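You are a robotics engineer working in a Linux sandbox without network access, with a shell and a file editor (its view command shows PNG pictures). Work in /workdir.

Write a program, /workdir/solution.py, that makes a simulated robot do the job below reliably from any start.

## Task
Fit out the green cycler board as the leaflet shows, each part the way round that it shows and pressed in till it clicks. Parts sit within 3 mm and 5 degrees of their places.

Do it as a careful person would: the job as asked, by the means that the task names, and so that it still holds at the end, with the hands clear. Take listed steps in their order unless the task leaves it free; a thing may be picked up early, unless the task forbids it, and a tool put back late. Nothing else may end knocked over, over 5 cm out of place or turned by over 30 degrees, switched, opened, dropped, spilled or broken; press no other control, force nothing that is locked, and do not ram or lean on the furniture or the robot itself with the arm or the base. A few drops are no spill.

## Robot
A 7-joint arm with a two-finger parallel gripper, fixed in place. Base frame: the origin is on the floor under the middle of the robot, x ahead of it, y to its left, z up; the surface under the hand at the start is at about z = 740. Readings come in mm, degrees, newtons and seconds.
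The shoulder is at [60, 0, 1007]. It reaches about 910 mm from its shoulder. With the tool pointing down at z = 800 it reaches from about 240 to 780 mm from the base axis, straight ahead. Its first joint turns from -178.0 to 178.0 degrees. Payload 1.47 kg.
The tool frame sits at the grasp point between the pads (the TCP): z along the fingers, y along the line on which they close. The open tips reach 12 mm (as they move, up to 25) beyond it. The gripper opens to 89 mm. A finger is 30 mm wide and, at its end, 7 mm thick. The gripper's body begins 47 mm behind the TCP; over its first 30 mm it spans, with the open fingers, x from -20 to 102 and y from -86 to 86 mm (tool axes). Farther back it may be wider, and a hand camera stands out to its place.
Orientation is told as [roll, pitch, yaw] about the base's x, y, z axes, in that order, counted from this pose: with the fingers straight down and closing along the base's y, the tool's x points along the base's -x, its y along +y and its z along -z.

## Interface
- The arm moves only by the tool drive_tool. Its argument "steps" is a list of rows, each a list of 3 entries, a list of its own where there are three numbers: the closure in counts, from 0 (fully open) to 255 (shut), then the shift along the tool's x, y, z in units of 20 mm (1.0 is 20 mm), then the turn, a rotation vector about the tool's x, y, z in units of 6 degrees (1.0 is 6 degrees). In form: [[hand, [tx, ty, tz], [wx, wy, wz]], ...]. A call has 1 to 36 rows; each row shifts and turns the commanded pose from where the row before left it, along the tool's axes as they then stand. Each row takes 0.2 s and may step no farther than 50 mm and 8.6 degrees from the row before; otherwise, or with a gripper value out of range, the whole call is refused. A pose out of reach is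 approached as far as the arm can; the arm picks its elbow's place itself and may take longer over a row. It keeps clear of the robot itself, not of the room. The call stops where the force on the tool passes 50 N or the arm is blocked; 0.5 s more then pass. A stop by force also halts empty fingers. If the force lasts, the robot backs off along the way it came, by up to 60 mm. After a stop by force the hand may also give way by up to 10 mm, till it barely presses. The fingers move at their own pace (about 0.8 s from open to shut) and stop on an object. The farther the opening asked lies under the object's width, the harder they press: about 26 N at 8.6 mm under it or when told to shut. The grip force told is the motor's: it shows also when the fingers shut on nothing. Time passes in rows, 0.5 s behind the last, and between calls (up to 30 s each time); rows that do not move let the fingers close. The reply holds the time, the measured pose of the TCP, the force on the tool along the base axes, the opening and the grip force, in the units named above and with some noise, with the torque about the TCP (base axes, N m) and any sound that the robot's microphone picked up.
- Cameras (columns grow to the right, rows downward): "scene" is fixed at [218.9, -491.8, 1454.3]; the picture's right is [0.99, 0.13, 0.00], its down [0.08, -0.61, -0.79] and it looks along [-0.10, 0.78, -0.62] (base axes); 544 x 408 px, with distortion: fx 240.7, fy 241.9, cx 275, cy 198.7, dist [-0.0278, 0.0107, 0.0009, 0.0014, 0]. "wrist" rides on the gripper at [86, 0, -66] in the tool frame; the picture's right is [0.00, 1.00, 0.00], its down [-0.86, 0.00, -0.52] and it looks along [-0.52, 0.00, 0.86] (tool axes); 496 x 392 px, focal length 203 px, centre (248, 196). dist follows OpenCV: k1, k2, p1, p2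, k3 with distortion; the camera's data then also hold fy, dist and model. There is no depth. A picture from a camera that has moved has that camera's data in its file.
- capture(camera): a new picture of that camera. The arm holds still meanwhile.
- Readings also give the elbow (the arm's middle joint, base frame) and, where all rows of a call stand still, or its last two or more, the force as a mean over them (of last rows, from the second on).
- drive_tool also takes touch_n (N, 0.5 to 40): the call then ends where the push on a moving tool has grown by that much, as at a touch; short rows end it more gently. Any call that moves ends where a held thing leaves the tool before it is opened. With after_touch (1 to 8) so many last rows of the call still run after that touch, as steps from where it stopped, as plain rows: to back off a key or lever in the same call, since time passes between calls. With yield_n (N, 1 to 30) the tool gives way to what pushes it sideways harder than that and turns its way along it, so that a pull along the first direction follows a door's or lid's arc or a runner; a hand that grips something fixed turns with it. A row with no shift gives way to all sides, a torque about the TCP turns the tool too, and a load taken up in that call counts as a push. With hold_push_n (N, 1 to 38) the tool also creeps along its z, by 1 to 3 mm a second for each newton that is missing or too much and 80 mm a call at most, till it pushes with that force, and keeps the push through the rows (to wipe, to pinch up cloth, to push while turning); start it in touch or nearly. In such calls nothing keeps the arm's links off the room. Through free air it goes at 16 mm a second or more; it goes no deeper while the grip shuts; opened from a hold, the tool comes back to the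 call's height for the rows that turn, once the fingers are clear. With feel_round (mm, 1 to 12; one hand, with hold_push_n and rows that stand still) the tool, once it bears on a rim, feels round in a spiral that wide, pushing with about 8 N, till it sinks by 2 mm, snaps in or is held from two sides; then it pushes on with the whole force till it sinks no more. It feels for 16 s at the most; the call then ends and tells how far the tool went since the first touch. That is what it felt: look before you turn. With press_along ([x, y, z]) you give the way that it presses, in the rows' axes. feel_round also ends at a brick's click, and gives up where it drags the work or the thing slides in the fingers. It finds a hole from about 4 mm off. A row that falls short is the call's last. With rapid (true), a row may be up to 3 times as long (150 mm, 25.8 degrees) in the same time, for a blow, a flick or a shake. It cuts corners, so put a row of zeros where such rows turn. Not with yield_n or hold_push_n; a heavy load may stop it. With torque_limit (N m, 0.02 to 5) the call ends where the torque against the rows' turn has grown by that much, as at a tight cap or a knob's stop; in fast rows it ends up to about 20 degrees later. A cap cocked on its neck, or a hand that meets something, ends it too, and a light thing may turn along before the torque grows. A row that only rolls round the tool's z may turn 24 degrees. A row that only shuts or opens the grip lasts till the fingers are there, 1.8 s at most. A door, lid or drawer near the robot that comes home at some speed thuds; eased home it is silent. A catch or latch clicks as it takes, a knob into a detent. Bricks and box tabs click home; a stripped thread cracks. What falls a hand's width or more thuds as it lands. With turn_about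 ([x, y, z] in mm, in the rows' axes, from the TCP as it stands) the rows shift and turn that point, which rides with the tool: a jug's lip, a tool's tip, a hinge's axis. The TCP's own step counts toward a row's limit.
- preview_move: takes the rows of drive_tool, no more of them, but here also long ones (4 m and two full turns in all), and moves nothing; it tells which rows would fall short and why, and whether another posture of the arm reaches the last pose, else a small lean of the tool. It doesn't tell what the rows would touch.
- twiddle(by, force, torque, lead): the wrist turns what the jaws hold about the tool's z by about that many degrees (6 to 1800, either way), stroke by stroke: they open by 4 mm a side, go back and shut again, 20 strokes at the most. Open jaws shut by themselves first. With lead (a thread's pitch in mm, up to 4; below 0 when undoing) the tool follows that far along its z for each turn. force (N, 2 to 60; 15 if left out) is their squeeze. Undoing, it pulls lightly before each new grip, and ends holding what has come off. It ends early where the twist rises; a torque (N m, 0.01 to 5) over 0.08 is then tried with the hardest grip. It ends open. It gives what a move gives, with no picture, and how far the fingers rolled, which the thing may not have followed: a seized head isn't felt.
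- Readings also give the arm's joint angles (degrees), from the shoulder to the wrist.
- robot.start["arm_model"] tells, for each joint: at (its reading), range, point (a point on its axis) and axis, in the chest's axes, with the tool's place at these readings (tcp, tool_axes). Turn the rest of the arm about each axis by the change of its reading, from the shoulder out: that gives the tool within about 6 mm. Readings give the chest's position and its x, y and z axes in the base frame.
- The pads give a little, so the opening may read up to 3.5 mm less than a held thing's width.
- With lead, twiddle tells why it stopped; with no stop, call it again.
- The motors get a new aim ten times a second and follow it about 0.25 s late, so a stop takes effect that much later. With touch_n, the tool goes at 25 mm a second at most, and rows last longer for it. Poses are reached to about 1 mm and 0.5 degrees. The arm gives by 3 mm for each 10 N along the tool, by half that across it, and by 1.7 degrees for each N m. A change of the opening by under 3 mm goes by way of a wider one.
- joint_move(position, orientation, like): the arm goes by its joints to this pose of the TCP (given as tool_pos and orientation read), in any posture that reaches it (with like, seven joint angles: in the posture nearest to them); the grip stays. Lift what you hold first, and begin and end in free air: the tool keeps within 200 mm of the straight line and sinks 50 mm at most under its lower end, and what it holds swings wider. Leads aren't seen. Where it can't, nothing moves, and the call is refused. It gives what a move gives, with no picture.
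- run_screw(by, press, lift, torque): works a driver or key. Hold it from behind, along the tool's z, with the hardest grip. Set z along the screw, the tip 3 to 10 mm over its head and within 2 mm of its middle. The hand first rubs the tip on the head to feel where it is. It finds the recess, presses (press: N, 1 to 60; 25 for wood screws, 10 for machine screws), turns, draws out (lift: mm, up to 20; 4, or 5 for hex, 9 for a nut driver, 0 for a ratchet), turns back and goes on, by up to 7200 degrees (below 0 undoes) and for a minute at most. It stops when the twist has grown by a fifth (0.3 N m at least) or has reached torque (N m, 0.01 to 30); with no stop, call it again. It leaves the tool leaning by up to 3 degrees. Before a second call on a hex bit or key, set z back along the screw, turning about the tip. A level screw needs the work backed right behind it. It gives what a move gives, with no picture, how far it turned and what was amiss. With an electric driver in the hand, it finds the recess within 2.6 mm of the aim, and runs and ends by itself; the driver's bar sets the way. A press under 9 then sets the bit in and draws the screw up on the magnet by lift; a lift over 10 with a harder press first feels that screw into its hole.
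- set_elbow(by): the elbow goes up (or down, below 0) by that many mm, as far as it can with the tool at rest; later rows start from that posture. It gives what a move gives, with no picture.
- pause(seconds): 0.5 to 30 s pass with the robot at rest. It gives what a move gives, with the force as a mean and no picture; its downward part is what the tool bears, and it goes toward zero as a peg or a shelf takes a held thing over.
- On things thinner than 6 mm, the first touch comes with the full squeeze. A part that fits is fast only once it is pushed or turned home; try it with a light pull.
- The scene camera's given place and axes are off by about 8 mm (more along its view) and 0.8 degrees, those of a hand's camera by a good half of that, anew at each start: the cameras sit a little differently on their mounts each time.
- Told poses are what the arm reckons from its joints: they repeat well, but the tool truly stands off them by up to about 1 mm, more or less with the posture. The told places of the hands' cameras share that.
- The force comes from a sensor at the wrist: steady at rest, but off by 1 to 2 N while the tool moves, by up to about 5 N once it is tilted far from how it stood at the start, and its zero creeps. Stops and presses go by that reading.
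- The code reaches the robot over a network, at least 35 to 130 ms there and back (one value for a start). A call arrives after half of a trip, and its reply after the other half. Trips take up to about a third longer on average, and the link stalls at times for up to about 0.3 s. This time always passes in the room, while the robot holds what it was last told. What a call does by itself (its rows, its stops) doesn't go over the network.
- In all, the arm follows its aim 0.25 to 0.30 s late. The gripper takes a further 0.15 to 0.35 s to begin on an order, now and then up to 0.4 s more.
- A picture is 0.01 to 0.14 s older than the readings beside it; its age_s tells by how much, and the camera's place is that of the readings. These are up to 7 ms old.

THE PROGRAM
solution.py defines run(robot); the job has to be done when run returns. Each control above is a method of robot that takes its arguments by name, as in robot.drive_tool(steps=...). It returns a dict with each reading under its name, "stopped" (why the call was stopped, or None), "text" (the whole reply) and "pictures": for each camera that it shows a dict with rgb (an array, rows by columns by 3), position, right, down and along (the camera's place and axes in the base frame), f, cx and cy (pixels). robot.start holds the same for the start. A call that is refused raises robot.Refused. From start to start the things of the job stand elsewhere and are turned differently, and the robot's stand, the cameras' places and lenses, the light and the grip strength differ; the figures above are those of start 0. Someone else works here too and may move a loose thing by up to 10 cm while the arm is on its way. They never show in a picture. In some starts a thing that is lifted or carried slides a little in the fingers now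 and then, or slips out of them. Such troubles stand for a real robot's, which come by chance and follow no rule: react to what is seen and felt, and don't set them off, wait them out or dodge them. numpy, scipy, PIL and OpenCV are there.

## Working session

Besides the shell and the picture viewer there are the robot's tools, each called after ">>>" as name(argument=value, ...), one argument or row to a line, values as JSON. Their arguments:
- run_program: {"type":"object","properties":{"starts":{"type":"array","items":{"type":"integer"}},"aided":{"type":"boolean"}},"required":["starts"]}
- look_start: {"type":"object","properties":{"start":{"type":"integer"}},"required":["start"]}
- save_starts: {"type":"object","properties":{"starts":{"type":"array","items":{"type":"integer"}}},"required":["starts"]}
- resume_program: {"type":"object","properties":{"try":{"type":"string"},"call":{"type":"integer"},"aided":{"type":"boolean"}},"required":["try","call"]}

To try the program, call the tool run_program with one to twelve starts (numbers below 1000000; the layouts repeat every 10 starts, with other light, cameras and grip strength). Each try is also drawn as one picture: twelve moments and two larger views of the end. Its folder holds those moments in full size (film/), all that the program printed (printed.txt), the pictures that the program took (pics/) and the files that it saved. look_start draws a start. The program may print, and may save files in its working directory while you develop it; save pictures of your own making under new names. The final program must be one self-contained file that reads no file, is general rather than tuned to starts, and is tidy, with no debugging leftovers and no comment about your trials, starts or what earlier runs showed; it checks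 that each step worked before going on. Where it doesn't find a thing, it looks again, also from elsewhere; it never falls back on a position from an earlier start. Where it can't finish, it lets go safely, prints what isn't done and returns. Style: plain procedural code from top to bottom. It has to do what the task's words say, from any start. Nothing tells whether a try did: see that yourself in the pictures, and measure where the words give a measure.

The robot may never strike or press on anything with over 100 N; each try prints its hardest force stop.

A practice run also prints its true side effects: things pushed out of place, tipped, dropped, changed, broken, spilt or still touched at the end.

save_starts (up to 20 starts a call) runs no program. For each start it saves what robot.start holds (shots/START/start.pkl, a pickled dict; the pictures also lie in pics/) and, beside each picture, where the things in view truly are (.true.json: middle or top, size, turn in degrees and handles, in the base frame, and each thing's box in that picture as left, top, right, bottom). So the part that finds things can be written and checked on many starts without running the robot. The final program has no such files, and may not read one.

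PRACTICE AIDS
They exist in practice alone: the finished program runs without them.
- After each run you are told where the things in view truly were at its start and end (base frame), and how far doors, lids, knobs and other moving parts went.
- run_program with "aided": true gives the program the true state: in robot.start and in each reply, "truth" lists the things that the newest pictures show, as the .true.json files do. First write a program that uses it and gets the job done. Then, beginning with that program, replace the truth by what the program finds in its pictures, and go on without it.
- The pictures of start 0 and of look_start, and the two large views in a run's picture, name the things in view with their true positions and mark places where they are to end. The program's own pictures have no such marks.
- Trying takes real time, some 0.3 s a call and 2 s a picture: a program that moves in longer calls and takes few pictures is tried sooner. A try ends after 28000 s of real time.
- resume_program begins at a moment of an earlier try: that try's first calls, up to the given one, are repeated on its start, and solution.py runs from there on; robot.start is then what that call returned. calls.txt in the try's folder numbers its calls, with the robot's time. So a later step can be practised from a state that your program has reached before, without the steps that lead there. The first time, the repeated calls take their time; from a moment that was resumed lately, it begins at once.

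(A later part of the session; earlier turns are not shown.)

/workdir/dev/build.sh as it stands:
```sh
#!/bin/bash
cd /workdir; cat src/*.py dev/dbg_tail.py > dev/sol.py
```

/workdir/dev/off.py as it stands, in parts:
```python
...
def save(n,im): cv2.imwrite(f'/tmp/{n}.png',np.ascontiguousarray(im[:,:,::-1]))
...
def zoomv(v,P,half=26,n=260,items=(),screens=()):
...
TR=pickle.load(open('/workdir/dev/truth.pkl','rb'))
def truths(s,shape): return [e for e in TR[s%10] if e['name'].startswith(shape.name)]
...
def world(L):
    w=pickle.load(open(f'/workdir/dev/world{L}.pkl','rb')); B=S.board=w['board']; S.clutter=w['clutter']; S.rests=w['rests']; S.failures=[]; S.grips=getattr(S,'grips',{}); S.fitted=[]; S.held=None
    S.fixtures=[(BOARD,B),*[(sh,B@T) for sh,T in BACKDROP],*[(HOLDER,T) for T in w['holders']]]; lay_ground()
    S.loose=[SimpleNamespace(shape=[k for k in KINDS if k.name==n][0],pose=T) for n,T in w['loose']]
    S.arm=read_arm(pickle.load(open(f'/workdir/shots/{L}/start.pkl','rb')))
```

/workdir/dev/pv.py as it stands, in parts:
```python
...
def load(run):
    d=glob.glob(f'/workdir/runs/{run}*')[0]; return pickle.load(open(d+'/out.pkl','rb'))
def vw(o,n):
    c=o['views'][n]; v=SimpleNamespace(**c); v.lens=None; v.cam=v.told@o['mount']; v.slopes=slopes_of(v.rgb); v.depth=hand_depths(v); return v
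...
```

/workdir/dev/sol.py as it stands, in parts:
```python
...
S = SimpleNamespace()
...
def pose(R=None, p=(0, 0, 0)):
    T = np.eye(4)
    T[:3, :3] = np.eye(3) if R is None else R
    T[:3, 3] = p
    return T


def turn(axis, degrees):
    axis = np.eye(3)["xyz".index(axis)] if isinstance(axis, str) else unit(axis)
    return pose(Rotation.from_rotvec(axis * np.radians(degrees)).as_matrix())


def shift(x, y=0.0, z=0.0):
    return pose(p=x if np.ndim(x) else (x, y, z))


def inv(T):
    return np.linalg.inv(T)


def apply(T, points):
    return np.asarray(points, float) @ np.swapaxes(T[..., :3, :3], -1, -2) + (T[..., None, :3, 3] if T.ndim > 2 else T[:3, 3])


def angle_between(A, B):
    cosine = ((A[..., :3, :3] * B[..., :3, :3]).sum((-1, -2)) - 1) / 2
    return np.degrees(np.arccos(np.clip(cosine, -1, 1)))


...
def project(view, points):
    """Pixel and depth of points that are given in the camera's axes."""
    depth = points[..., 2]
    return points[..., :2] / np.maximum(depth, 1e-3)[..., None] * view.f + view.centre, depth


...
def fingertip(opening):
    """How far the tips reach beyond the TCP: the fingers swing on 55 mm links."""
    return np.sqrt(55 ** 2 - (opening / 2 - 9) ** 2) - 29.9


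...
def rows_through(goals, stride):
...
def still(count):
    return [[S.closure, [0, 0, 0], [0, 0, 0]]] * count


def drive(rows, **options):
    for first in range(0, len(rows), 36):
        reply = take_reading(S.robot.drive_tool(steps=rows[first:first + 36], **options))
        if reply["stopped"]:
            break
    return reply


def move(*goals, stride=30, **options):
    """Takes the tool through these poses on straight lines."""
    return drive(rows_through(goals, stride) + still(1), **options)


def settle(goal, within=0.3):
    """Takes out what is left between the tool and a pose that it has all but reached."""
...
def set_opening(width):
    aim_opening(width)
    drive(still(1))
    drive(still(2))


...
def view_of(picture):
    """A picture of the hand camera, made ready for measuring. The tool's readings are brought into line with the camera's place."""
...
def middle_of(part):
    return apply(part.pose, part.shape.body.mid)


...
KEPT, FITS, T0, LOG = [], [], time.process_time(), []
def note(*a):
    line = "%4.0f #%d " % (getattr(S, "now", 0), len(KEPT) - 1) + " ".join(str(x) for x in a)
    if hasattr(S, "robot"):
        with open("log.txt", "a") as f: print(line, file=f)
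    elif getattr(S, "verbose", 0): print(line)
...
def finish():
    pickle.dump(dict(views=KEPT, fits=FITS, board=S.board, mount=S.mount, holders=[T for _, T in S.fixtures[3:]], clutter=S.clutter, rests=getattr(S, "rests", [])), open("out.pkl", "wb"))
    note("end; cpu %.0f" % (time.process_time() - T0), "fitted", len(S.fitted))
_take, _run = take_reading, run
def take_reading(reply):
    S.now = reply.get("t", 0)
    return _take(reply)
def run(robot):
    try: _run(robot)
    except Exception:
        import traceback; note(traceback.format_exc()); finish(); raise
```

View /tmp/a.png

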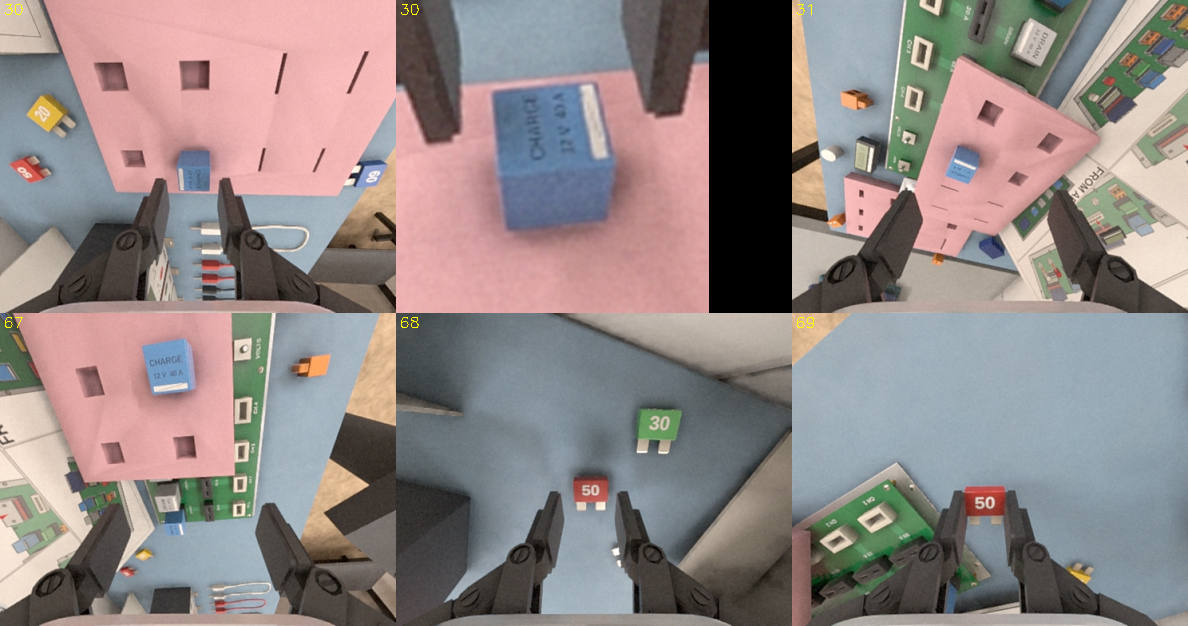

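```bash
cd /workdir; cat > /tmp/h.py <<'E'
import sys; sys.path.insert(0,'/workdir/dev')
from off import *
for L in range(10):
    world(L)
    for sh,H in S.fixtures[3:]:
        for p in S.loose:
            q=apply(inv(H),middle_of(p))
            if abs(q[0])<85 and abs(q[1])<125:
                M=inv(H)@p.pose
                e=min(truths(L,p.shape),key=lambda e:np.linalg.norm(np.array(e['centre'])-middle_of(p)),default=None)
                print(L,'holder',(inv(S.board)@H)[:2,3].round(),p.shape.name,M[:3,3].round(1),'t%.0f y%.0f'%(np.degrees(np.arccos(M[2,2])),np.degrees(np.arctan2(M[1,0],M[0,0]))), e and (e['centre'][2],e.get('tilt'),e.get('yaw')))
print([e for e in TR[5] if 'holder' in e['name'] or 'blue relay' in e['name']])
E
python /tmp/h.py; sed -n 158,172p runs/016_start45/calls.txt
```

```text
0 holder [292. -51.] converter [ 42.1 -77.9  16.8] t1 y180 (760.0, 0, -48.0)
1 holder [280. -22.] red knob [ 60.6 -27.6  17.2] t1 y28 (765.0, 0, -10.0)
1 holder [280. -22.] converter [ 46.9 101.9  17.2] t0 y-85 (760.0, 0, -131.0)
1 holder [280. -22.] white knob [ 52.7 -64.6  17.3] t1 y-24 (765.0, 0, -27.0)
2 holder [277. -23.] converter [-41.5  78.   16.6] t1 y0 (760.0, 0, -45.0)
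3 holder [277. -22.] converter [-41.9  78.   16.8] t1 y0 (760.0, 0, -45.0)
3 holder [277. -22.] heat sink [42.1 77.1 16.7] t4 y180 None
4 holder [277. -22.] red knob [-57.7   0.4  16.7] t2 y172 (765.0, 0, -120.0)
5 holder [-263.  -24.] blue relay [-38.1  29.6  17.9] t1 y-180 (766.0, 0, 135.0)
6 holder [277. -21.] display [-0.4 10.2 17.5] t2 y-0 (760.0, 0, -45.0)
7 holder [277. -22.] white knob [ 69.1 105.1  16.7] t1 y64 (765.0, 0, 160.0)
7 holder [277. -22.] red knob [ -52.2 -103.5   16.8] t2 y-39 (765.0, 0, -144.0)
8 holder [277. -22.] heat sink [41.6 77.1 17.1] t3 y179 (761.0, 0, -45.0)
[{'name': 'blue relay', 'centre': [328.0, 582.0, 758.0], 'size': [27.0, 27.0, 36.0], 'yaw': 107.0, 'tilt': 0, 'foot_top_z': [740.0, 776.0]}, {'name': 'blue relay', 'centre': [319.0, 452.0, 766.0], 'size': [27.0, 27.0, 36.0], 'yaw': 135.0, 'tilt': 0, 'foot_top_z': [748.0, 784.0]}, {'name': 'relay holder', 'centre': [325.0, 405.0, 748.0], 'size': [160.0, 240.0, 17.0], 'yaw': -45.0, 'tilt': 0, 'foot_top_z': [740.0, 757.0]}, {'name': 'module holder', 'centre': [709.0, 24.0, 752.0], 'size': [160.0, 240.0, 24.0], 'yaw': -45.0, 'tilt': 0, 'foot_top_z': [740.0, 764.0]}]
158 263.3 s drive_tool
159 263.4 s capture
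160 264.6 s drive_tool
161 269.5 s joint_move
162 270.7 s drive_tool
163 271.5 s drive_tool
164 271.5 s capture
165 273.7 s drive_tool
166 275.6 s drive_tool
167 276.8 s drive_tool
168 277.8 s drive_tool
169 279.6 s drive_tool
170 280.9 s drive_tool
171 285.9 s joint_move
172 287.3 s drive_tool
```

```bash
cd /workdir; cat dev/mkexp.sh dev/exp_head.py; cat > /tmp/exp.py <<'E'
def run(robot):
    vars(S).update(robot=robot, bias=np.zeros(3), pictures=0, closure=255, clicks=0, mount=np.eye(4), loose=[], fitted=[])
    take_reading(robot.start)
    def rest(tag):
        r = take_reading(robot.pause(seconds=1)); print(tag, S.tool[:3,3].round(1), r["orientation"], S.force, r["ft_torque"], S.opening)
    def pic(n):
        cv2.imwrite(f"p{n}.png", robot.capture(camera="wrist")["pictures"]["wrist"]["rgb"][:,:,::-1])
    rest("shut"); T0=S.tool.copy(); pic(0)
    for h in (2,4,7,11,16,25):
        move(shift(0,0,h)@T0, stride=3); rest(h)
    pic(1)
    for ax,a in (("x",3),("x",-3),("y",3),("y",-3)):
        move(shift(0,0,25)@T0@turn(ax,a)); rest((ax,a))
    pic(2)
    move(shift(0,0,25)@T0); move(T0, stride=3); rest("back"); set_opening(37); rest("open"); pic(3)
    R=(turn("z",np.round(np.degrees(np.arctan2(T0[1,0],T0[0,0]))/45)*45)@np.diag([1.,-1,-1,1]))[:3,:3]
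    T1=pose(R,T0[:3,3]); move(T1); settle(T1); set_opening(0); rest("shut")
    for h in (2,4,7,11,16,25):
        move(shift(0,0,h)@T1, stride=3); rest(h)
    pic(4)
E
python - <<'E'
import re
p='/workdir/dev/dbg_tail.py'; s=open(p).read()
s=s[:s.index('_take, _run')]+'''_take, _run = take_reading, run
class Abort(BaseException): pass
HITS = []
def take_reading(reply):
    S.now = reply.get("t", 0)
    _take(reply)
    if "passed its limit" in str(reply["stopped"]) or "blocked" in str(reply["stopped"]): HITS.append(1)
    if len(HITS) >= MAX_HITS or S.now > MAX_TIME or len(KEPT) > MAX_PICS:
        try: view_of(S.robot.capture(camera="wrist")["pictures"]["wrist"])
        except Exception: pass
        raise Abort("hits %d t %.0f pics %d" % (len(HITS), S.now, len(KEPT)))
    return reply
MAX_HITS, MAX_TIME, MAX_PICS = 1, 2600, 200
def run(robot):
    try: _run(robot)
    except Abort as e:
        note("ABORT", e); print("ABORT", e); finish()
    except Exception:
        import traceback; note(traceback.format_exc()); finish(); raise
'''
open(p,'w').write(s)
E
dev/build.sh; cat dev/sol.py /tmp/exp.py > solution.py
```

```text
#!/bin/bash
cd /workdir; dev/build.sh; cat dev/sol.py dev/exp_head.py ${1:-/tmp/exp.py} > solution.py

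import pickle
np.set_printoptions(precision=2,suppress=True,linewidth=170)
OUT=[]
def init(robot,mount=np.eye(4)):
    S.robot=robot; S.bias=np.zeros(3); S.pictures=0; S.closure=0; S.mount=mount; S.arm=read_arm(robot.start); take_reading(robot.start)
def go(T):
    q,ok=postures(T[None])
    if not ok[0]: print('no ik',T[:3,3]); return
    return swing(T,q[0])
def snap(tag=None):
    r=drive(still(1)); c=S.robot.capture(camera='wrist'); c['state']={k:v for k,v in r.items() if k not in('pictures','truth')}; c['tag']=tag; OUT.append(c); return c
def dump(): pickle.dump(OUT,open('out.pkl','wb'))
def extra(r):
    return ' | '.join(l for l in r['text'].split('\n') if not any(l.startswith(k) for k in ('t:','tool_pos','orientation','ft_','opening','finger_force','joint angles','elbow','chest')))
def grip(z,x,corner_at,cx,w):
    z,x=unit(z),unit(x); R=np.stack([x,np.cross(z,x),z],1)
    return pose(R,np.array(corner_at)-R@[cx,0,fingertip(w)])
def show(T):
    B=turn('z',-45)
    return np.r_[B[:3,:3].T@(S.tool-T)[:3,3],np.degrees(offset(T,S.tool)[3:])]
def lift(h,T): return shift(0,0,h)@T
def resume(robot,s,closure,mount):
    S.robot=robot; S.bias=np.zeros(3); S.pictures=0; S.closure=closure; S.mount=mount; S.arm=read_arm(pickle.load(open(f'/workdir/shots/{s}/start.pkl','rb'))); drive(still(1)); photograph()
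def preview(T):
    o=offset(S.tool,T); return S.robot.preview_move(steps=[[S.closure,(o[:3]/20).tolist(),(np.degrees(o[3:])/6).tolist()]])['text']
```

>>> resume_program(
  try="016_start45",
  call=168,
)

```text
start 45: the program ran to its end; ended at 343 s after 52 calls; force stops 0; side effects: cycler relay is still touched; picture: runs/017_start45/film.png
truly, at the start (base frame, mm): blue relay middle [328.0, 582.0, 758.0], turned 107.0 degrees; red fuse middle [439.0, 599.0, 744.0], turned 153.0 degrees; terminal block middle [482.0, 106.0, 751.0], turned -133.0 degrees; grey relay middle [332.0, 246.0, 758.0], turned 126.0 degrees; yellow fuse middle [442.0, 518.0, 744.0], turned 81.0 degrees; terminal block middle [843.0, 6.0, 753.0], turned 29.0 degrees; grey relay middle [172.0, 414.0, 758.0], turned -1.0 degrees; blue fuse middle [180.0, 346.0, 744.0], turned -37.0 degrees; terminal block middle [758.0, -77.0, 753.0], turned -114.0 degrees; blue relay middle [319.0, 452.0, 766.0], turned 135.0 degrees; terminal block middle [644.0, -101.0, 753.0], turned 86.0 degrees; converter module middle [643.0, 91.0, 753.0], turned -139.0 degrees; display module middle [550.0, 58.0, 750.0], turned 132.0 degrees; red knob middle [694.0, 148.0, 748.0], turned 129.0 degrees; white knob middle [528.0, 7.0, 748.0], turned -159.0 degrees; heat sink middle [852.0, 143.0, 751.0], turned 11.0 degrees
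truly, at the end (base frame, mm): blue relay middle [472.0, 356.0, 776.0], turned -46.0 degrees; red fuse middle [439.0, 599.0, 744.0], turned 153.0 degrees; terminal block middle [482.0, 106.0, 751.0], turned -133.0 degrees; grey relay middle [542.0, 285.0, 776.0], turned -45.0 degrees; yellow fuse middle [442.0, 518.0, 744.0], turned 81.0 degrees; terminal block middle [843.0, 6.0, 753.0], turned 29.0 degrees; grey relay middle [507.0, 320.0, 776.0], turned -45.0 degrees; blue fuse middle [180.0, 346.0, 744.0], turned -37.0 degrees; terminal block middle [758.0, -77.0, 753.0], turned -114.0 degrees; blue relay middle [318.0, 451.0, 791.0], turned 135.0 degrees; terminal block middle [644.0, -101.0, 753.0], turned 86.0 degrees; converter module middle [643.0, 91.0, 753.0], turned -139.0 degrees; display module middle [550.0, 58.0, 750.0], turned 132.0 degrees; red knob middle [694.0, 148.0, 748.0], turned 129.0 degrees; white knob middle [528.0, 7.0, 748.0], turned -159.0 degrees; heat sink middle [852.0, 143.0, 751.0], turned 11.0 degrees
shut [318.3 452.1 785.8] [-2.3, -0.8, 134.2] [-1.3 -1.6  1.5] [-0.13, 0.09, 0.15] 27.6
2 [319.3 452.7 787.1] [-2.4, -0.9, 134.0] [ 1.2  0.3 -3.7] [-0.06, 0.17, 0.07] 27.1
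4 [318.8 451.8 789.6] [-2.4, -0.9, 134.0] [ 1.1  0.5 -3.9] [-0.02, 0.18, 0.05] 27.1
7 [317.7 452.7 794.4] [-2.1, -0.6, 134.4] [ 0.7  1.5 -3.8] [-0.03, 0.19, -0.04] 27.1
11 [318.5 451.9 796.7] [-2.6, -0.7, 134.0] [ 0.7  0.3 -4.2] [-0.03, 0.14, 0.03] 27.1
16 [318.  452.1 801.5] [-2.0, -0.8, 134.0] [ 0.3  0.9 -3.8] [-0.02, 0.12, -0.02] 26.9
25 [318.4 452.3 810.7] [-2.3, -0.8, 134.4] [ 0.5  1.4 -4. ] [0.04, 0.16, -0.04] 26.9
('x', 3) [317.7 451.8 810.8] [-5.3, -1.0, 134.2] [ 0.5 -0.7 -4.6] [-0.02, 0.13, 0.02] 26.9
('x', -3) [318.8 452.5 810.8] [0.5, -0.5, 134.1] [ 0.3  0.7 -3.9] [-0.02, 0.14, -0.04] 26.9
('y', 3) [318.  452.  811.3] [-2.1, 1.7, 134.1] [ 0.3  1.6 -3.8] [0.17, 0.32, -0.18] 26.9
('y', -3) [318.3 451.5 810.2] [-2.3, -3.2, 134.9] [ 1.3 -0.2 -3.6] [-0.1, 0.1, 0.16] 26.9
back [318.2 452.  787.3] [-2.1, -0.5, 134.1] [-2.2  1.1  2.2] [-0.25, -0.05, -0.02] 26.9
open [318.1 452.1 787.4] [-2.1, -0.3, 134.1] [0.9 0.3 0.6] [-0.05, 0.16, 0.0] 36.7
shut [317.8 452.7 786.6] [-0.3, 0.3, 134.5] [2.3 1.9 1.4] [-0.12, 0.05, -0.09] 27.1
2 [317.7 451.  786.5] [0.4, 0.1, 135.1] [-0.1  1.2 -1.5] [-0.17, 0.05, -0.16] 27.1
4 [318.8 452.7 789.2] [0.1, -0.5, 135.1] [ 0.3 -0.1 -4.1] [-0.08, 0.17, -0.04] 27.1
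7 [318.1 452.3 792.6] [-0.1, 0.1, 135.1] [ 0.4  0.5 -4. ] [-0.04, 0.13, -0.01] 27.1
11 [317.9 452.1 796.7] [-0.1, 0.1, 135.1] [ 0.4  0.9 -4.1] [-0.07, 0.14, -0.02] 27.1
16 [318.6 452.1 803.5] [-0.1, 0.0, 135.0] [ 0.3  1.8 -4. ] [-0.05, 0.15, -0.05] 27.1
25 [318.1 451.9 810.2] [0.3, 0.3, 134.9] [ 0.3  1.6 -4.1] [-0.07, 0.16, -0.06] 27.1
```

```bash
cd /workdir/runs/017_start45; ls . film; python - <<'E'
import cv2,numpy as np,glob
ims=[cv2.imread(f'p{n}.png') for n in (0,1,3,4)]
f=sorted(glob.glob('film/*.png')); print(f[-1],cv2.imread(f[-1]).shape)
cv2.imwrite('/tmp/a.png',np.vstack([np.hstack(ims[:2]),np.hstack(ims[2:])]))
E
```

```text
.:
calls.txt
film
film.png
p0.png
p1.png
p2.png
p3.png
p4.png
pics
printed.txt
solution.py

film:
00_0s.png
01_22s.png
02_41s.png
03_63s.png
04_79s.png
05_98s.png
06_155s.png
07_184s.png
08_220s.png
09_260s.png
10_303s.png
11_343s.png
film/11_343s.png (400, 640, 3)
```

View /tmp/a.png

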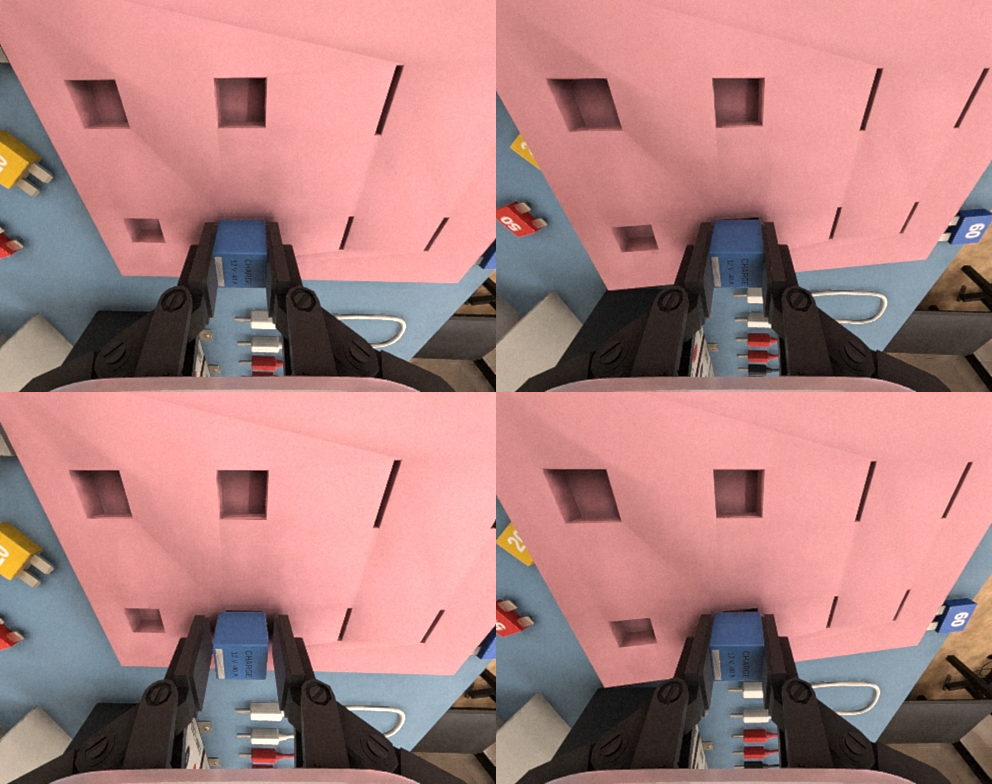

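```bash
cd /workdir; cat > /tmp/exp.py <<'E'
def run(robot):
    vars(S).update(robot=robot, bias=np.zeros(3), pictures=0, closure=255, clicks=0, mount=np.eye(4), loose=[], fitted=[])
    take_reading(robot.start)
    def rest(tag):
        r = take_reading(robot.pause(seconds=1)); print(tag, (S.tool[:3,3]-T0[:3,3]).round(1), S.force, r["ft_torque"], S.opening, r["finger_force"], r.get("heard") or "")
    def pic(n):
        cv2.imwrite(f"p{n}.png", robot.capture(camera="wrist")["pictures"]["wrist"]["rgb"][:,:,::-1])
    T0=S.tool.copy(); set_opening(37)
    R=(turn("z",np.round(np.degrees(np.arctan2(T0[1,0],T0[0,0]))/45)*45)@np.diag([1.,-1,-1,1]))[:3,:3]
    T0=pose(R,T0[:3,3]); move(T0); settle(T0); rest("open"); set_opening(0); rest("shut")
    r=drive(still(8), yield_n=1); rest("yield")
    r=drive([[255,[0,0,-0.05],[0,0,0]]]*8, yield_n=1); rest("yield up")
    T1=S.tool.copy()
    if S.force[2] > -1.5: return
    for a in (5,-5,12,-12,0):
        move(T1@turn("z",a)); rest(("yaw",a))
        if S.force[2] > -1.5: pic(0); return
    P=shift(0,0,28)
    for ax,a in (("x",8),("x",-8),("y",8),("y",-8),("x",16),("x",-16),("y",16),("y",-16)):
        move(shift(0,0,3)@T1@P@turn(ax,a)@inv(P)); rest((ax,a))
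        if S.force[2] > -1.5: pic(1); move(shift(0,0,8)@S.tool); rest("higher")
        if S.force[2] > -1.5: return
    move(T1); pic(2)
E
cat dev/sol.py /tmp/exp.py > solution.py
```

```text
(no output)
```

>>> resume_program(
  try="016_start45",
  call=168,
)

```text
start 45: the program ran to its end; ended at 341 s after 49 calls; force stops 0; side effects: cycler relay is still touched; picture: runs/018_start45/film.png
truly, at the start (base frame, mm): blue relay middle [328.0, 582.0, 758.0], turned 107.0 degrees; red fuse middle [439.0, 599.0, 744.0], turned 153.0 degrees; terminal block middle [482.0, 106.0, 751.0], turned -133.0 degrees; grey relay middle [332.0, 246.0, 758.0], turned 126.0 degrees; yellow fuse middle [442.0, 518.0, 744.0], turned 81.0 degrees; terminal block middle [843.0, 6.0, 753.0], turned 29.0 degrees; grey relay middle [172.0, 414.0, 758.0], turned -1.0 degrees; blue fuse middle [180.0, 346.0, 744.0], turned -37.0 degrees; terminal block middle [758.0, -77.0, 753.0], turned -114.0 degrees; blue relay middle [319.0, 452.0, 766.0], turned 135.0 degrees; terminal block middle [644.0, -101.0, 753.0], turned 86.0 degrees; converter module middle [643.0, 91.0, 753.0], turned -139.0 degrees; display module middle [550.0, 58.0, 750.0], turned 132.0 degrees; red knob middle [694.0, 148.0, 748.0], turned 129.0 degrees; white knob middle [528.0, 7.0, 748.0], turned -159.0 degrees; heat sink middle [852.0, 143.0, 751.0], turned 11.0 degrees
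truly, at the end (base frame, mm): blue relay middle [472.0, 356.0, 776.0], turned -46.0 degrees; red fuse middle [439.0, 599.0, 744.0], turned 153.0 degrees; terminal block middle [482.0, 106.0, 751.0], turned -133.0 degrees; grey relay middle [542.0, 285.0, 776.0], turned -45.0 degrees; yellow fuse middle [442.0, 518.0, 744.0], turned 81.0 degrees; terminal block middle [843.0, 6.0, 753.0], turned 29.0 degrees; grey relay middle [507.0, 320.0, 776.0], turned -45.0 degrees; blue fuse middle [180.0, 346.0, 744.0], turned -37.0 degrees; terminal block middle [758.0, -77.0, 753.0], turned -114.0 degrees; blue relay middle [319.0, 454.0, 775.0], turned 135.0 degrees; green fuse middle [507.0, 624.0, 744.0], turned 151.0 degrees; terminal block middle [644.0, -101.0, 753.0], turned 86.0 degrees; converter module middle [643.0, 91.0, 753.0], turned -139.0 degrees; display module middle [550.0, 58.0, 750.0], turned 132.0 degrees; red knob middle [694.0, 148.0, 748.0], turned 129.0 degrees; white knob middle [528.0, 7.0, 748.0], turned -159.0 degrees
open [-0.1  0.   0.1] [0.4 0.3 0.3] [-0.04, 0.07, 0.0] 37.2 0.1 
shut [0.3 0.3 0.4] [2.  2.  1.1] [0.01, -0.01, 0.03] 26.9 28.0 
yield [0.7 0.5 0.5] [ 0.6  0.6 -2.6] [-0.08, 0.11, 0.01] 26.9 28.1 
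yield up [0.7 1.3 8. ] [ 0.5  0.4 -4. ] [-0.02, 0.15, -0.02] 26.9 28.3 
('yaw', 5) [0.8 0.9 8. ] [ 0.9 -0.1 -3.9] [-0.08, 0.13, 0.07] 26.9 28.1 
('yaw', -5) [0.7 2.1 7.7] [-0.1  1.  -3.8] [-0.05, 0.19, -0.14] 26.9 28.5 
('yaw', 12) [1.1 1.  8. ] [ 1.3  1.  -3.4] [0.0, 0.15, 0.05] 26.9 27.8 
('yaw', -12) [-0.2  0.6  7.8] [-2.1 -0.3 -3.6] [-0.13, 0.16, -0.31] 26.9 28.2 
('yaw', 0) [1.4 1.4 8.5] [ 0.8  1.3 -3.8] [-0.06, 0.11, 0.09] 26.9 27.5 
('x', 8) [-2.2 -1.  10.4] [ 1.3 -0.6 -4. ] [-0.04, 0.22, 0.09] 27.1 28.4 
('x', -8) [ 3.   4.3 10.7] [ 0.3  0.7 -5.1] [0.09, 0.08, 0.0] 26.9 28.2 
('y', 8) [-2.5  3.7 11.1] [ 0.   1.2 -3.6] [0.09, 0.3, -0.09] 27.1 27.7 
('y', -8) [ 3.8 -1.6 12. ] [0.  0.9 0.6] [-0.4, -0.23, 0.08] 26.9 28.2 
higher [ 4.2 -1.9 18.5] [ 0.3  0.2 -3.9] [-0.16, 0.11, 0.01] 26.9 27.9 
('x', 16) [-4.5 -3.6 10.4] [ 1.3  2.2 -1.7] [-0.1, 0.46, -0.09] 27.1 27.7 
('x', -16) [6.1 6.7 9.2] [ 0.5  0.9 -5. ] [0.19, 0.06, 0.01] 27.6 27.9 
('y', 16) [-5.   6.9 10.4] [-0.4  0.8 -4. ] [0.17, 0.28, -0.1] 27.1 27.8 
('y', -16) [ 5.7 -3.6 11.5] [-1.6  2.6  1.6] [-0.42, -0.3, 0.04] 26.9 28.2 
higher [ 5.2 -4.5 18.1] [ 0.7  0.6 -4.2] [-0.14, 0.12, 0.07] 26.9 27.5
```

```bash
cd /workdir; cat src/c_hand.py | head -20; cat > /tmp/exp.py <<'E'
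def run(robot):
    vars(S).update(robot=robot, bias=np.zeros(3), pictures=0, closure=255, clicks=0, mount=np.eye(4), loose=[], fitted=[])
    take_reading(robot.start)
    def rest(tag):
        r = take_reading(robot.pause(seconds=1)); print(tag, (S.tool[:3,3]-T0[:3,3]).round(1), S.force, r["ft_torque"], S.opening, r.get("heard") or "")
    def pic(n):
        cv2.imwrite(f"p{n}.png", robot.capture(camera="wrist")["pictures"]["wrist"]["rgb"][:,:,::-1])
    T0=S.tool.copy(); set_opening(37)
    R=(turn("z",np.round(np.degrees(np.arctan2(T0[1,0],T0[0,0]))/45)*45)@np.diag([1.,-1,-1,1]))[:3,:3]
    T0=pose(R,T0[:3,3])@shift(10,0,0); move(T0); set_opening(30); rest("open")
    move(shift(0,0,-12)@T0,stride=2,touch_n=3); rest("touch"); set_opening(0); rest("shut")
    T1=shift(0,0,-1)@S.tool; P=shift(15,0,fingertip(27))
    for a in (0,-3,-6,-9,-12,-16,-20):
        r=move(T1@P@turn("y",a)@inv(P)); print(r.get("heard")); rest(a)
    pic(0); T2=S.tool.copy()
    for h in (3,6,12,20):
        move(shift(0,0,h)@T2); rest(h)
    pic(1)
E
cat dev/sol.py /tmp/exp.py > solution.py
```

```text
# ---------------------------------------------------------------- the hand

def fingertip(opening):
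    """How far the tips reach beyond the TCP: the fingers swing on 55 mm links."""
    return np.sqrt(55 ** 2 - (opening / 2 - 9) ** 2) - 29.9


def finger_outlines(opening):
    """Half width and outline (y and z in the tool's frame) of a finger's plate, its rib, and its two links."""
    y, z = opening / 2, fingertip(opening)
    return [(15, [(y, z), (y + 6.3, z), (y + 6.3, z - 40), (y, z - 40)]),
            (8.5, [(y + 6, z - 11.5), (y + 14, z - 11.5), (y + 14, z - 42), (y + 6, z - 42)]),
            (18, [(y + 3, z - 44), (y + 14, z - 38), (y + 34, z - 60), (42, -95), (12, -76)]),
            (9, [(y + 14, z - 40), (y + 33, z - 56), (y + 47, z - 75), (45, -95), (35, -70)])]


def hand_depths(view):
    """A depth picture of the hand, to tell what it hides."""
```

>>> resume_program(
  try="016_start45",
  call=168,
)

```text
start 45: the program ran to its end; ended at 321 s after 35 calls; force stops 0; side effects: cycler relay holder is still touched; cycler relay is still touched; picture: runs/019_start45/film.png
truly, at the start (base frame, mm): blue relay middle [328.0, 582.0, 758.0], turned 107.0 degrees; red fuse middle [439.0, 599.0, 744.0], turned 153.0 degrees; terminal block middle [482.0, 106.0, 751.0], turned -133.0 degrees; grey relay middle [332.0, 246.0, 758.0], turned 126.0 degrees; yellow fuse middle [442.0, 518.0, 744.0], turned 81.0 degrees; terminal block middle [843.0, 6.0, 753.0], turned 29.0 degrees; grey relay middle [172.0, 414.0, 758.0], turned -1.0 degrees; blue fuse middle [180.0, 346.0, 744.0], turned -37.0 degrees; terminal block middle [758.0, -77.0, 753.0], turned -114.0 degrees; blue relay middle [319.0, 452.0, 766.0], turned 135.0 degrees; terminal block middle [644.0, -101.0, 753.0], turned 86.0 degrees; converter module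 middle [643.0, 91.0, 753.0], turned -139.0 degrees; display module middle [550.0, 58.0, 750.0], turned 132.0 degrees; red knob middle [694.0, 148.0, 748.0], turned 129.0 degrees; white knob middle [528.0, 7.0, 748.0], turned -159.0 degrees; heat sink middle [852.0, 143.0, 751.0], turned 11.0 degrees
truly, at the end (base frame, mm): blue relay middle [472.0, 356.0, 776.0], turned -46.0 degrees; red fuse middle [439.0, 599.0, 744.0], turned 153.0 degrees; terminal block middle [482.0, 106.0, 751.0], turned -133.0 degrees; grey relay middle [542.0, 285.0, 776.0], turned -45.0 degrees; terminal block middle [843.0, 6.0, 753.0], turned 29.0 degrees; grey relay middle [507.0, 320.0, 776.0], turned -45.0 degrees; blue fuse middle [180.0, 346.0, 744.0], turned -37.0 degrees; terminal block middle [758.0, -77.0, 753.0], turned -114.0 degrees; blue relay middle [319.0, 452.0, 788.0], turned 135.0 degrees; terminal block middle [644.0, -101.0, 753.0], turned 86.0 degrees; converter module middle [643.0, 91.0, 753.0], turned -139.0 degrees; display module middle [550.0, 58.0, 750.0], turned 132.0 degrees; red knob middle [694.0, 148.0, 748.0], turned 129.0 degrees; white knob middle [528.0, 7.0, 748.0], turned -159.0 degrees; heat sink middle [852.0, 143.0, 751.0], turned 11.0 degrees; relay holder middle [326.0, 405.0, 763.0], turned -45.0 degrees
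open [ 0.  -0.3  0.6] [0.8 0.5 0.7] [-0.07, 0.12, -0.01] 30.0 
touch [ 0.4 -0.  -4. ] [0.9 0.4 0.9] [-0.07, 0.14, -0.01] 30.0 
shut [ 0.5  0.1 -3.9] [2.  2.4 2.8] [-0.01, 0.0, -0.04] 26.9 
None
0 [ 0.5  0.1 -3.9] [1.8 1.9 4.5] [-0.07, 0.02, -0.04] 26.9 
None
-3 [ 1.2 -0.6 -3.3] [1.6 2.8 4.7] [-0.37, -0.18, -0.06] 26.9 
None
-6 [ 2.  -1.6 -2.2] [0.9 1.5 6.5] [-0.39, -0.24, -0.05] 26.9 
None
-9 [ 3.4 -2.5 -1.6] [-0.8  1.2  8.9] [-0.39, -0.2, -0.01] 27.1 
None
-12 [ 4.3 -3.3 -1.2] [-1.5  0.6 11.3] [-0.41, -0.19, 0.12] 26.9 
None
-16 [ 5.6 -4.8 -0.5] [-2.   1.4 14.4] [-0.41, -0.16, 0.13] 26.9 
None
-20 [ 6.5 -6.  -0.1] [-2.8  1.4 16.9] [-0.43, -0.14, 0.03] 27.1 
3 [ 6.6 -6.1  0. ] [-0.8  3.3 11.7] [-0.28, -0.07, 0.06] 27.1 
6 [ 6.3 -8.5  0. ] [-1.   2.6  1.8] [-0.1, 0.0, 0.23] 27.1 
12 [ 6.9 -6.1 11.9] [ 0.   0.  -4.5] [0.0, -0.01, 0.01] 27.1 
20 [ 6.7 -6.2 20.2] [ 0.2  0.5 -4.6] [-0.01, 0.03, 0.02] 27.1
```

```bash
cd /workdir/runs; python - <<'E'
import cv2,numpy as np,glob
ims=[cv2.resize(cv2.imread(f)[150:340,150:350],None,fx=2,fy=2,interpolation=cv2.INTER_CUBIC) for f in ('018_start45/p2.png','019_start45/p0.png','019_start45/p1.png')]
cv2.imwrite('/tmp/a.png',np.hstack(ims))
E
```

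```text
(no output)
```

View /tmp/a.png

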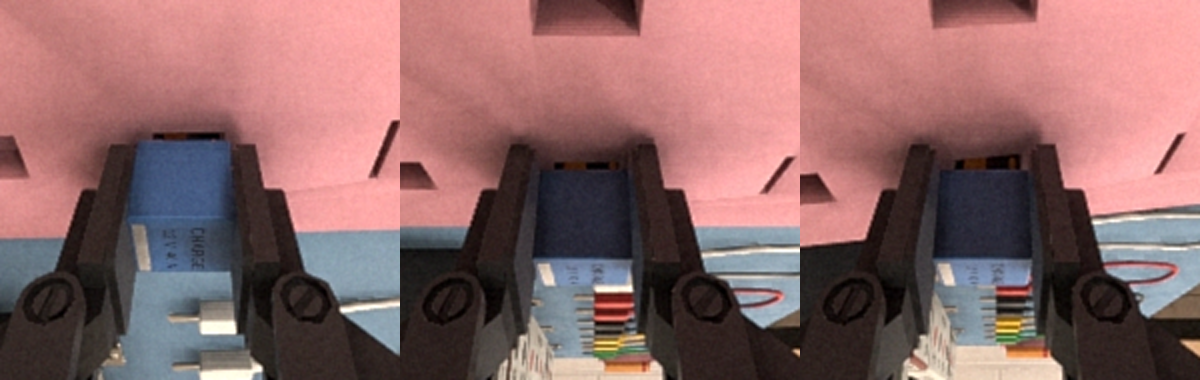

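```bash
cd /workdir; cat > /tmp/m.py <<'E'
import sys; sys.path.insert(0,'/workdir/dev')
from pv import *
o=load('016'); B=o['board']
H=B@shift(-263,-24,0)
print([ (inv(B)@h)[:3,3] for h in o['holders']])
T=[f for f in o['fits'] if f[0]==30][-1][2]; print(inv(H)@T)
def ortho(v,x0,x1,y0,y1,z,s):
    X,Y=np.meshgrid(np.arange(x0,x1,1/s),np.arange(y1,y0,-1/s))
    uv,d=project(v,apply(inv(v.cam)@H,np.stack([X,Y,0*X+z],-1)))
    im=cv2.remap(v.rgb,uv[...,0].astype('f4'),uv[...,1].astype('f4'),cv2.INTER_CUBIC)
    for x in range(-60,61,10): cv2.line(im,(int((x-x0)*s),0),(int((x-x0)*s),8),(0,0,255)); cv2.putText(im,str(x),(int((x-x0)*s)-8,20),0,.35,(0,0,255))
    for y in range(-100,121,10): cv2.line(im,(0,int((y1-y)*s)),(8,int((y1-y)*s)),(0,0,255)); cv2.putText(im,str(y),(10,int((y1-y)*s)+3),0,.35,(0,0,255))
    return im
ds=[(np.linalg.norm(vw(o,n).cam[:3,3]-T[:3,3]),n) for n in range(31)]; print(sorted(ds)[:6])
save('a',np.hstack([ortho(vw(o,n),-65,50,-5,105,17,5) for n in (30,)]+[np.vstack([zoomv(vw(o,n),T[:3,3],25,275) for n in ns]) for ns in ((15,16),(19,14))]))
E
python /tmp/m.py
```

```text
[array([276.82, -22.29,  -0.  ]), array([-263.44,  -23.02,   -0.  ])]
[[ -1.    -0.02   0.01 -38.79]
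 [  0.02  -1.    -0.05  31.11]
 [  0.01  -0.05   1.    17.91]
 [  0.     0.     0.     1.  ]]
[(np.float64(98.46538877506832), 21), (np.float64(126.57808205780945), 22), (np.float64(140.24245720048503), 23), (np.float64(155.90215121878776), 30), (np.float64(196.65194222715974), 15), (np.float64(196.8112892118587), 25)]
```

View /tmp/a.png

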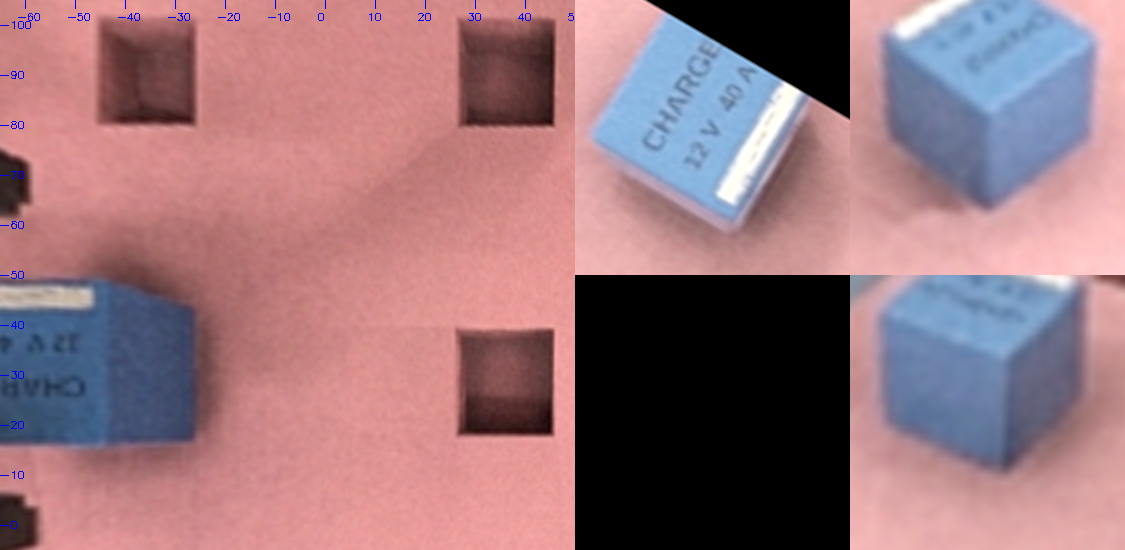

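```bash
cd /workdir; cat > /tmp/exp.py <<'E'
def run(robot):
    vars(S).update(robot=robot, bias=np.zeros(3), pictures=0, closure=255, clicks=0, mount=np.eye(4), loose=[], fitted=[])
    take_reading(robot.start)
    B=turn("z",-45)[:3,:3]
    def rest(tag):
        r = take_reading(robot.pause(seconds=0.6)); print(tag, ((S.tool[:3,3]-T0[:3,3])@B).round(1), (S.force@B).round(1), (r["ft_torque"]@B).round(2), S.opening, r.get("heard") or "")
    def pic(n):
        cv2.imwrite(f"p{n}.png", robot.capture(camera="wrist")["pictures"]["wrist"]["rgb"][:,:,::-1])
    T0=S.tool.copy(); set_opening(37)
    R=(turn("z",np.round(np.degrees(np.arctan2(T0[1,0],T0[0,0]))/45)*45)@np.diag([1.,-1,-1,1]))[:3,:3]
    T0=pose(R,T0[:3,3]); move(T0); rest("open"); set_opening(0); rest("shut")
    C=[T0]
    def go(T):
        k=S.tool; S.tool=C[0]; rows=rows_through([T],4); S.tool=k; r=drive(rows+still(1)); C[0]=T
        if r["stopped"]: print(r["stopped"]); C[0]=S.tool
    def test(T):
        go(T); go(shift(0,0,7)@T); rest("  lift")
        if S.force[2]>-1.5:
            go(shift(0,0,20)@T); rest("  lift more")
            if S.force[2]>-1.5: pic(0); print("FREE"); return True
        go(T)
    D=shift(0,0,-7)@T0
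    for a in (12,-12,22,-22):
        go(D); go(D@turn("z",a)); rest(("twist",a)); go(D)
        if test(T0): return
    P=shift(0,0,28)
    for ax,a in (("y",8),("y",-8),("x",8),("x",-8)):
        go(D); go(D@P@turn(ax,a)@inv(P)); rest((ax,a)); go(D)
        if test(T0): return
    for x in (6,12,18,22,25):
        T=shift(B@(x,0,0))@T0; go(T); rest(("side",x))
        if abs(S.force@B)[0]>25: break
    if test(shift(B@(15,0,0))@T0): return
    pic(1)
E
cat dev/sol.py /tmp/exp.py > solution.py
```

```text
(no output)
```

>>> resume_program(
  try="016_start45",
  call=168,
)

```text
start 45: the program ran to its end; ended at 381 s after 86 calls; force stops 0; side effects: cycler relay is still touched; picture: runs/020_start45/film.png
truly, at the start (base frame, mm): blue relay middle [328.0, 582.0, 758.0], turned 107.0 degrees; red fuse middle [439.0, 599.0, 744.0], turned 153.0 degrees; terminal block middle [482.0, 106.0, 751.0], turned -133.0 degrees; grey relay middle [332.0, 246.0, 758.0], turned 126.0 degrees; yellow fuse middle [442.0, 518.0, 744.0], turned 81.0 degrees; terminal block middle [843.0, 6.0, 753.0], turned 29.0 degrees; grey relay middle [172.0, 414.0, 758.0], turned -1.0 degrees; blue fuse middle [180.0, 346.0, 744.0], turned -37.0 degrees; terminal block middle [758.0, -77.0, 753.0], turned -114.0 degrees; blue relay middle [319.0, 452.0, 766.0], turned 135.0 degrees; terminal block middle [644.0, -101.0, 753.0], turned 86.0 degrees; converter module middle [643.0, 91.0, 753.0], turned -139.0 degrees; display module middle [550.0, 58.0, 750.0], turned 132.0 degrees; red knob middle [694.0, 148.0, 748.0], turned 129.0 degrees; white knob middle [528.0, 7.0, 748.0], turned -159.0 degrees; heat sink middle [852.0, 143.0, 751.0], turned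 11.0 degrees
truly, at the end (base frame, mm): blue relay middle [472.0, 356.0, 776.0], turned -46.0 degrees; red fuse middle [439.0, 599.0, 744.0], turned 153.0 degrees; terminal block middle [482.0, 106.0, 751.0], turned -133.0 degrees; grey relay middle [542.0, 285.0, 776.0], turned -45.0 degrees; yellow fuse middle [442.0, 518.0, 744.0], turned 81.0 degrees; terminal block middle [843.0, 6.0, 753.0], turned 29.0 degrees; grey relay middle [507.0, 320.0, 776.0], turned -45.0 degrees; blue fuse middle [180.0, 346.0, 744.0], turned -37.0 degrees; terminal block middle [758.0, -77.0, 753.0], turned -114.0 degrees; blue relay middle [329.0, 441.0, 768.0], turned 135.0 degrees; green fuse middle [507.0, 624.0, 744.0], turned 151.0 degrees; terminal block middle [644.0, -101.0, 753.0], turned 86.0 degrees; converter module middle [643.0, 91.0, 753.0], turned -139.0 degrees; display module middle [550.0, 58.0, 750.0], turned 132.0 degrees; red knob middle [694.0, 148.0, 748.0], turned 129.0 degrees; white knob middle [528.0, 7.0, 748.0], turned -159.0 degrees
open [-0.1 -0.   0.3] [0.4 0.8 0.9] [-0.1  0.1 -0. ] 37.2 
shut [-0.2  0.4  0.6] [-0.1  2.5  1.2] [-0.  0. -0.] 26.9 
('twist', 12) [-0.6  0.6 -0.9] [ 1.2 -2.9 13. ] [-0.2 -0.   1. ] 30.0 
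  lift [-0.3  0.3  7.3] [-0.4  1.4 -3.9] [-0.1  0.1  0. ] 27.1 
('twist', -12) [ 0.5  1.5 -1.5] [ 0.5 -0.9  6.3] [-0.1 -0.1 -0.8] 27.6 
  lift [ 0.1 -0.1  6.9] [-0.   0.6 -3.7] [-0.1  0.1 -0. ] 27.1 
('twist', 22) [-4.2  2.7 -1.7] [-3.8  2.5  4.5] [-0.  -0.1  0.9] 28.1 
  lift [-0.3  0.3  7.1] [-0.3  1.4 -4.1] [-0.1  0.2 -0. ] 27.1 
('twist', -22) [ 0.1  1.1 -2.1] [-0.4 -2.3  6.4] [-0.2 -0.  -1.1] 30.5 
  lift [ 0.1 -0.1  7.1] [-0.7  1.4 -3.6] [-0.2  0.  -0. ] 27.1 
('y', 8) [-2.8  0.4 -2. ] [ 2.5 -4.   7.5] [-0.3  0.5  0. ] 26.9 
  lift [-0.2 -0.4  7. ] [-0.6  1.4 -3.7] [-0.1  0.1 -0. ] 26.9 
('y', -8) [ 3.3  0.1 -2. ] [-1.4 -2.1  7.3] [-0.3 -0.5  0. ] 26.9 
  lift [-0.1 -0.3  6.7] [-0.3  0.8 -3.8] [-0.2  0.2  0. ] 26.9 
('x', 8) [-0.1 -3.1 -1.6] [ 1.8 -2.9  8.2] [-0.6  0.1  0. ] 27.6 
  lift [-0.3  0.1  6.8] [-0.6  1.2 -3.7] [-0.1  0.1 -0. ] 26.9 
('x', -8) [-1.   5.4 -1.7] [ 0.6 -2.9  6.4] [-0.1 -0.1 -0. ] 27.1 
  lift [ 0.1 -0.3  6.6] [-0.   1.6 -4. ] [-0.2  0.1  0. ] 26.9 
('side', 6) [5.7 0.1 0.3] [-0.4  0.3 -4.3] [-0.2 -0.  -0.1] 26.9 
('side', 12) [11.6  0.   0.4] [-0.4  0.8 -4.2] [-0.2  0.1 -0.1] 26.9 
('side', 18) [17.8 -0.7  0.3] [-0.4 -0.1 -4.5] [-0.2  0.1 -0.1] 26.9 
('side', 22) [18.2 -0.8  0.5] [-4.9 -0.6 -3.4] [-0.2  0.1 -0.1] 26.9 
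('side', 25) [18.7 -0.7  1.5] [-8.4 -0.5 -3.3] [-0.2  0.3 -0.1] 26.9 
  lift [15.2 -0.6  6.6] [-0.1  0.6 -4.3] [-0.1  0.  -0. ] 26.9
```

```bash
cd /workdir; cat > /tmp/exp.py <<'E'
def run(robot):
    vars(S).update(robot=robot, bias=np.zeros(3), pictures=0, closure=255, clicks=0, mount=np.eye(4), loose=[], fitted=[])
    take_reading(robot.start)
    B=turn("z",-45)[:3,:3]
    def rest(tag):
        r = take_reading(robot.pause(seconds=0.6)); print(tag, ((S.tool[:3,3]-T0[:3,3])@B).round(1), (S.force@B).round(1), (r["ft_torque"]@B).round(2), S.opening, r.get("heard") or "")
    def pic(n):
        cv2.imwrite(f"p{n}.png", robot.capture(camera="wrist")["pictures"]["wrist"]["rgb"][:,:,::-1])
    T0=S.tool.copy(); set_opening(37)
    R=(turn("z",np.round(np.degrees(np.arctan2(T0[1,0],T0[0,0]))/45)*45)@np.diag([1.,-1,-1,1]))[:3,:3]
    T0=pose(R,T0[:3,3]); move(T0)
    C=[T0]
    def go(T,st=4):
        k=S.tool; S.tool=C[0]; rows=rows_through([T],st); S.tool=k; r=drive(rows+still(1)); C[0]=T
        if r["stopped"]: print(r["stopped"]); C[0]=S.tool
    def test(T,n):
        go(T); go(shift(0,0,7)@T); rest("  lift"); pic(n)
        if S.force[2]>-1.5:
            go(shift(0,0,20)@T); rest("  lift more")
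            if S.force[2]>-1.5: pic(0); print("FREE"); return True
        go(T)
    P=shift(0,0,20)
    for n,a in enumerate((90,180,-90,0)):
        go(shift(0,0,40)@C[0],20); T=T0@turn("z",a)@P@turn("y",20)@inv(P); T=shift(0,0,4)@T
        q,ok=(S.joints,1); go(shift(0,0,40)@T0@turn("z",a/2),20); go(shift(0,0,40)@T,20)
        if angle_between(S.tool,T)>3: print("no",a); C[0]=S.tool; continue
        go(T,10); set_opening(0)
        if test(T,n+1): return
        set_opening(37)
    go(shift(0,0,40)@C[0],20); go(shift(0,0,40)@T0,20); go(T0,10); set_opening(0)
    for x in (17,22,25,28,31,34):
        T=shift(B@(x,0,-1))@T0; go(T); rest(("side",x))
        if abs(S.force@B)[0]>25: break
    go(shift(0,0,4)@T); rest("up"); go(T)
    if test(shift(B@(15,0,0))@T0,5): return
    for h in (15,30,50):
        drive([[255,[0,0,-h/20],[0,0,0]],[255,[0,0,h/20*0.8],[0,0,0]],[255,[0,0,-h/20*0.8],[0,0,0]]]+still(1),rapid=True); C[0]=shift(0,0,h)@C[0]; rest(("jerk",h))
        if S.force[2]>-1.5: print("FREE"); return
        go(shift(0,0,-h)@C[0])
E
cat dev/sol.py /tmp/exp.py > solution.py
```

```text
(no output)
```

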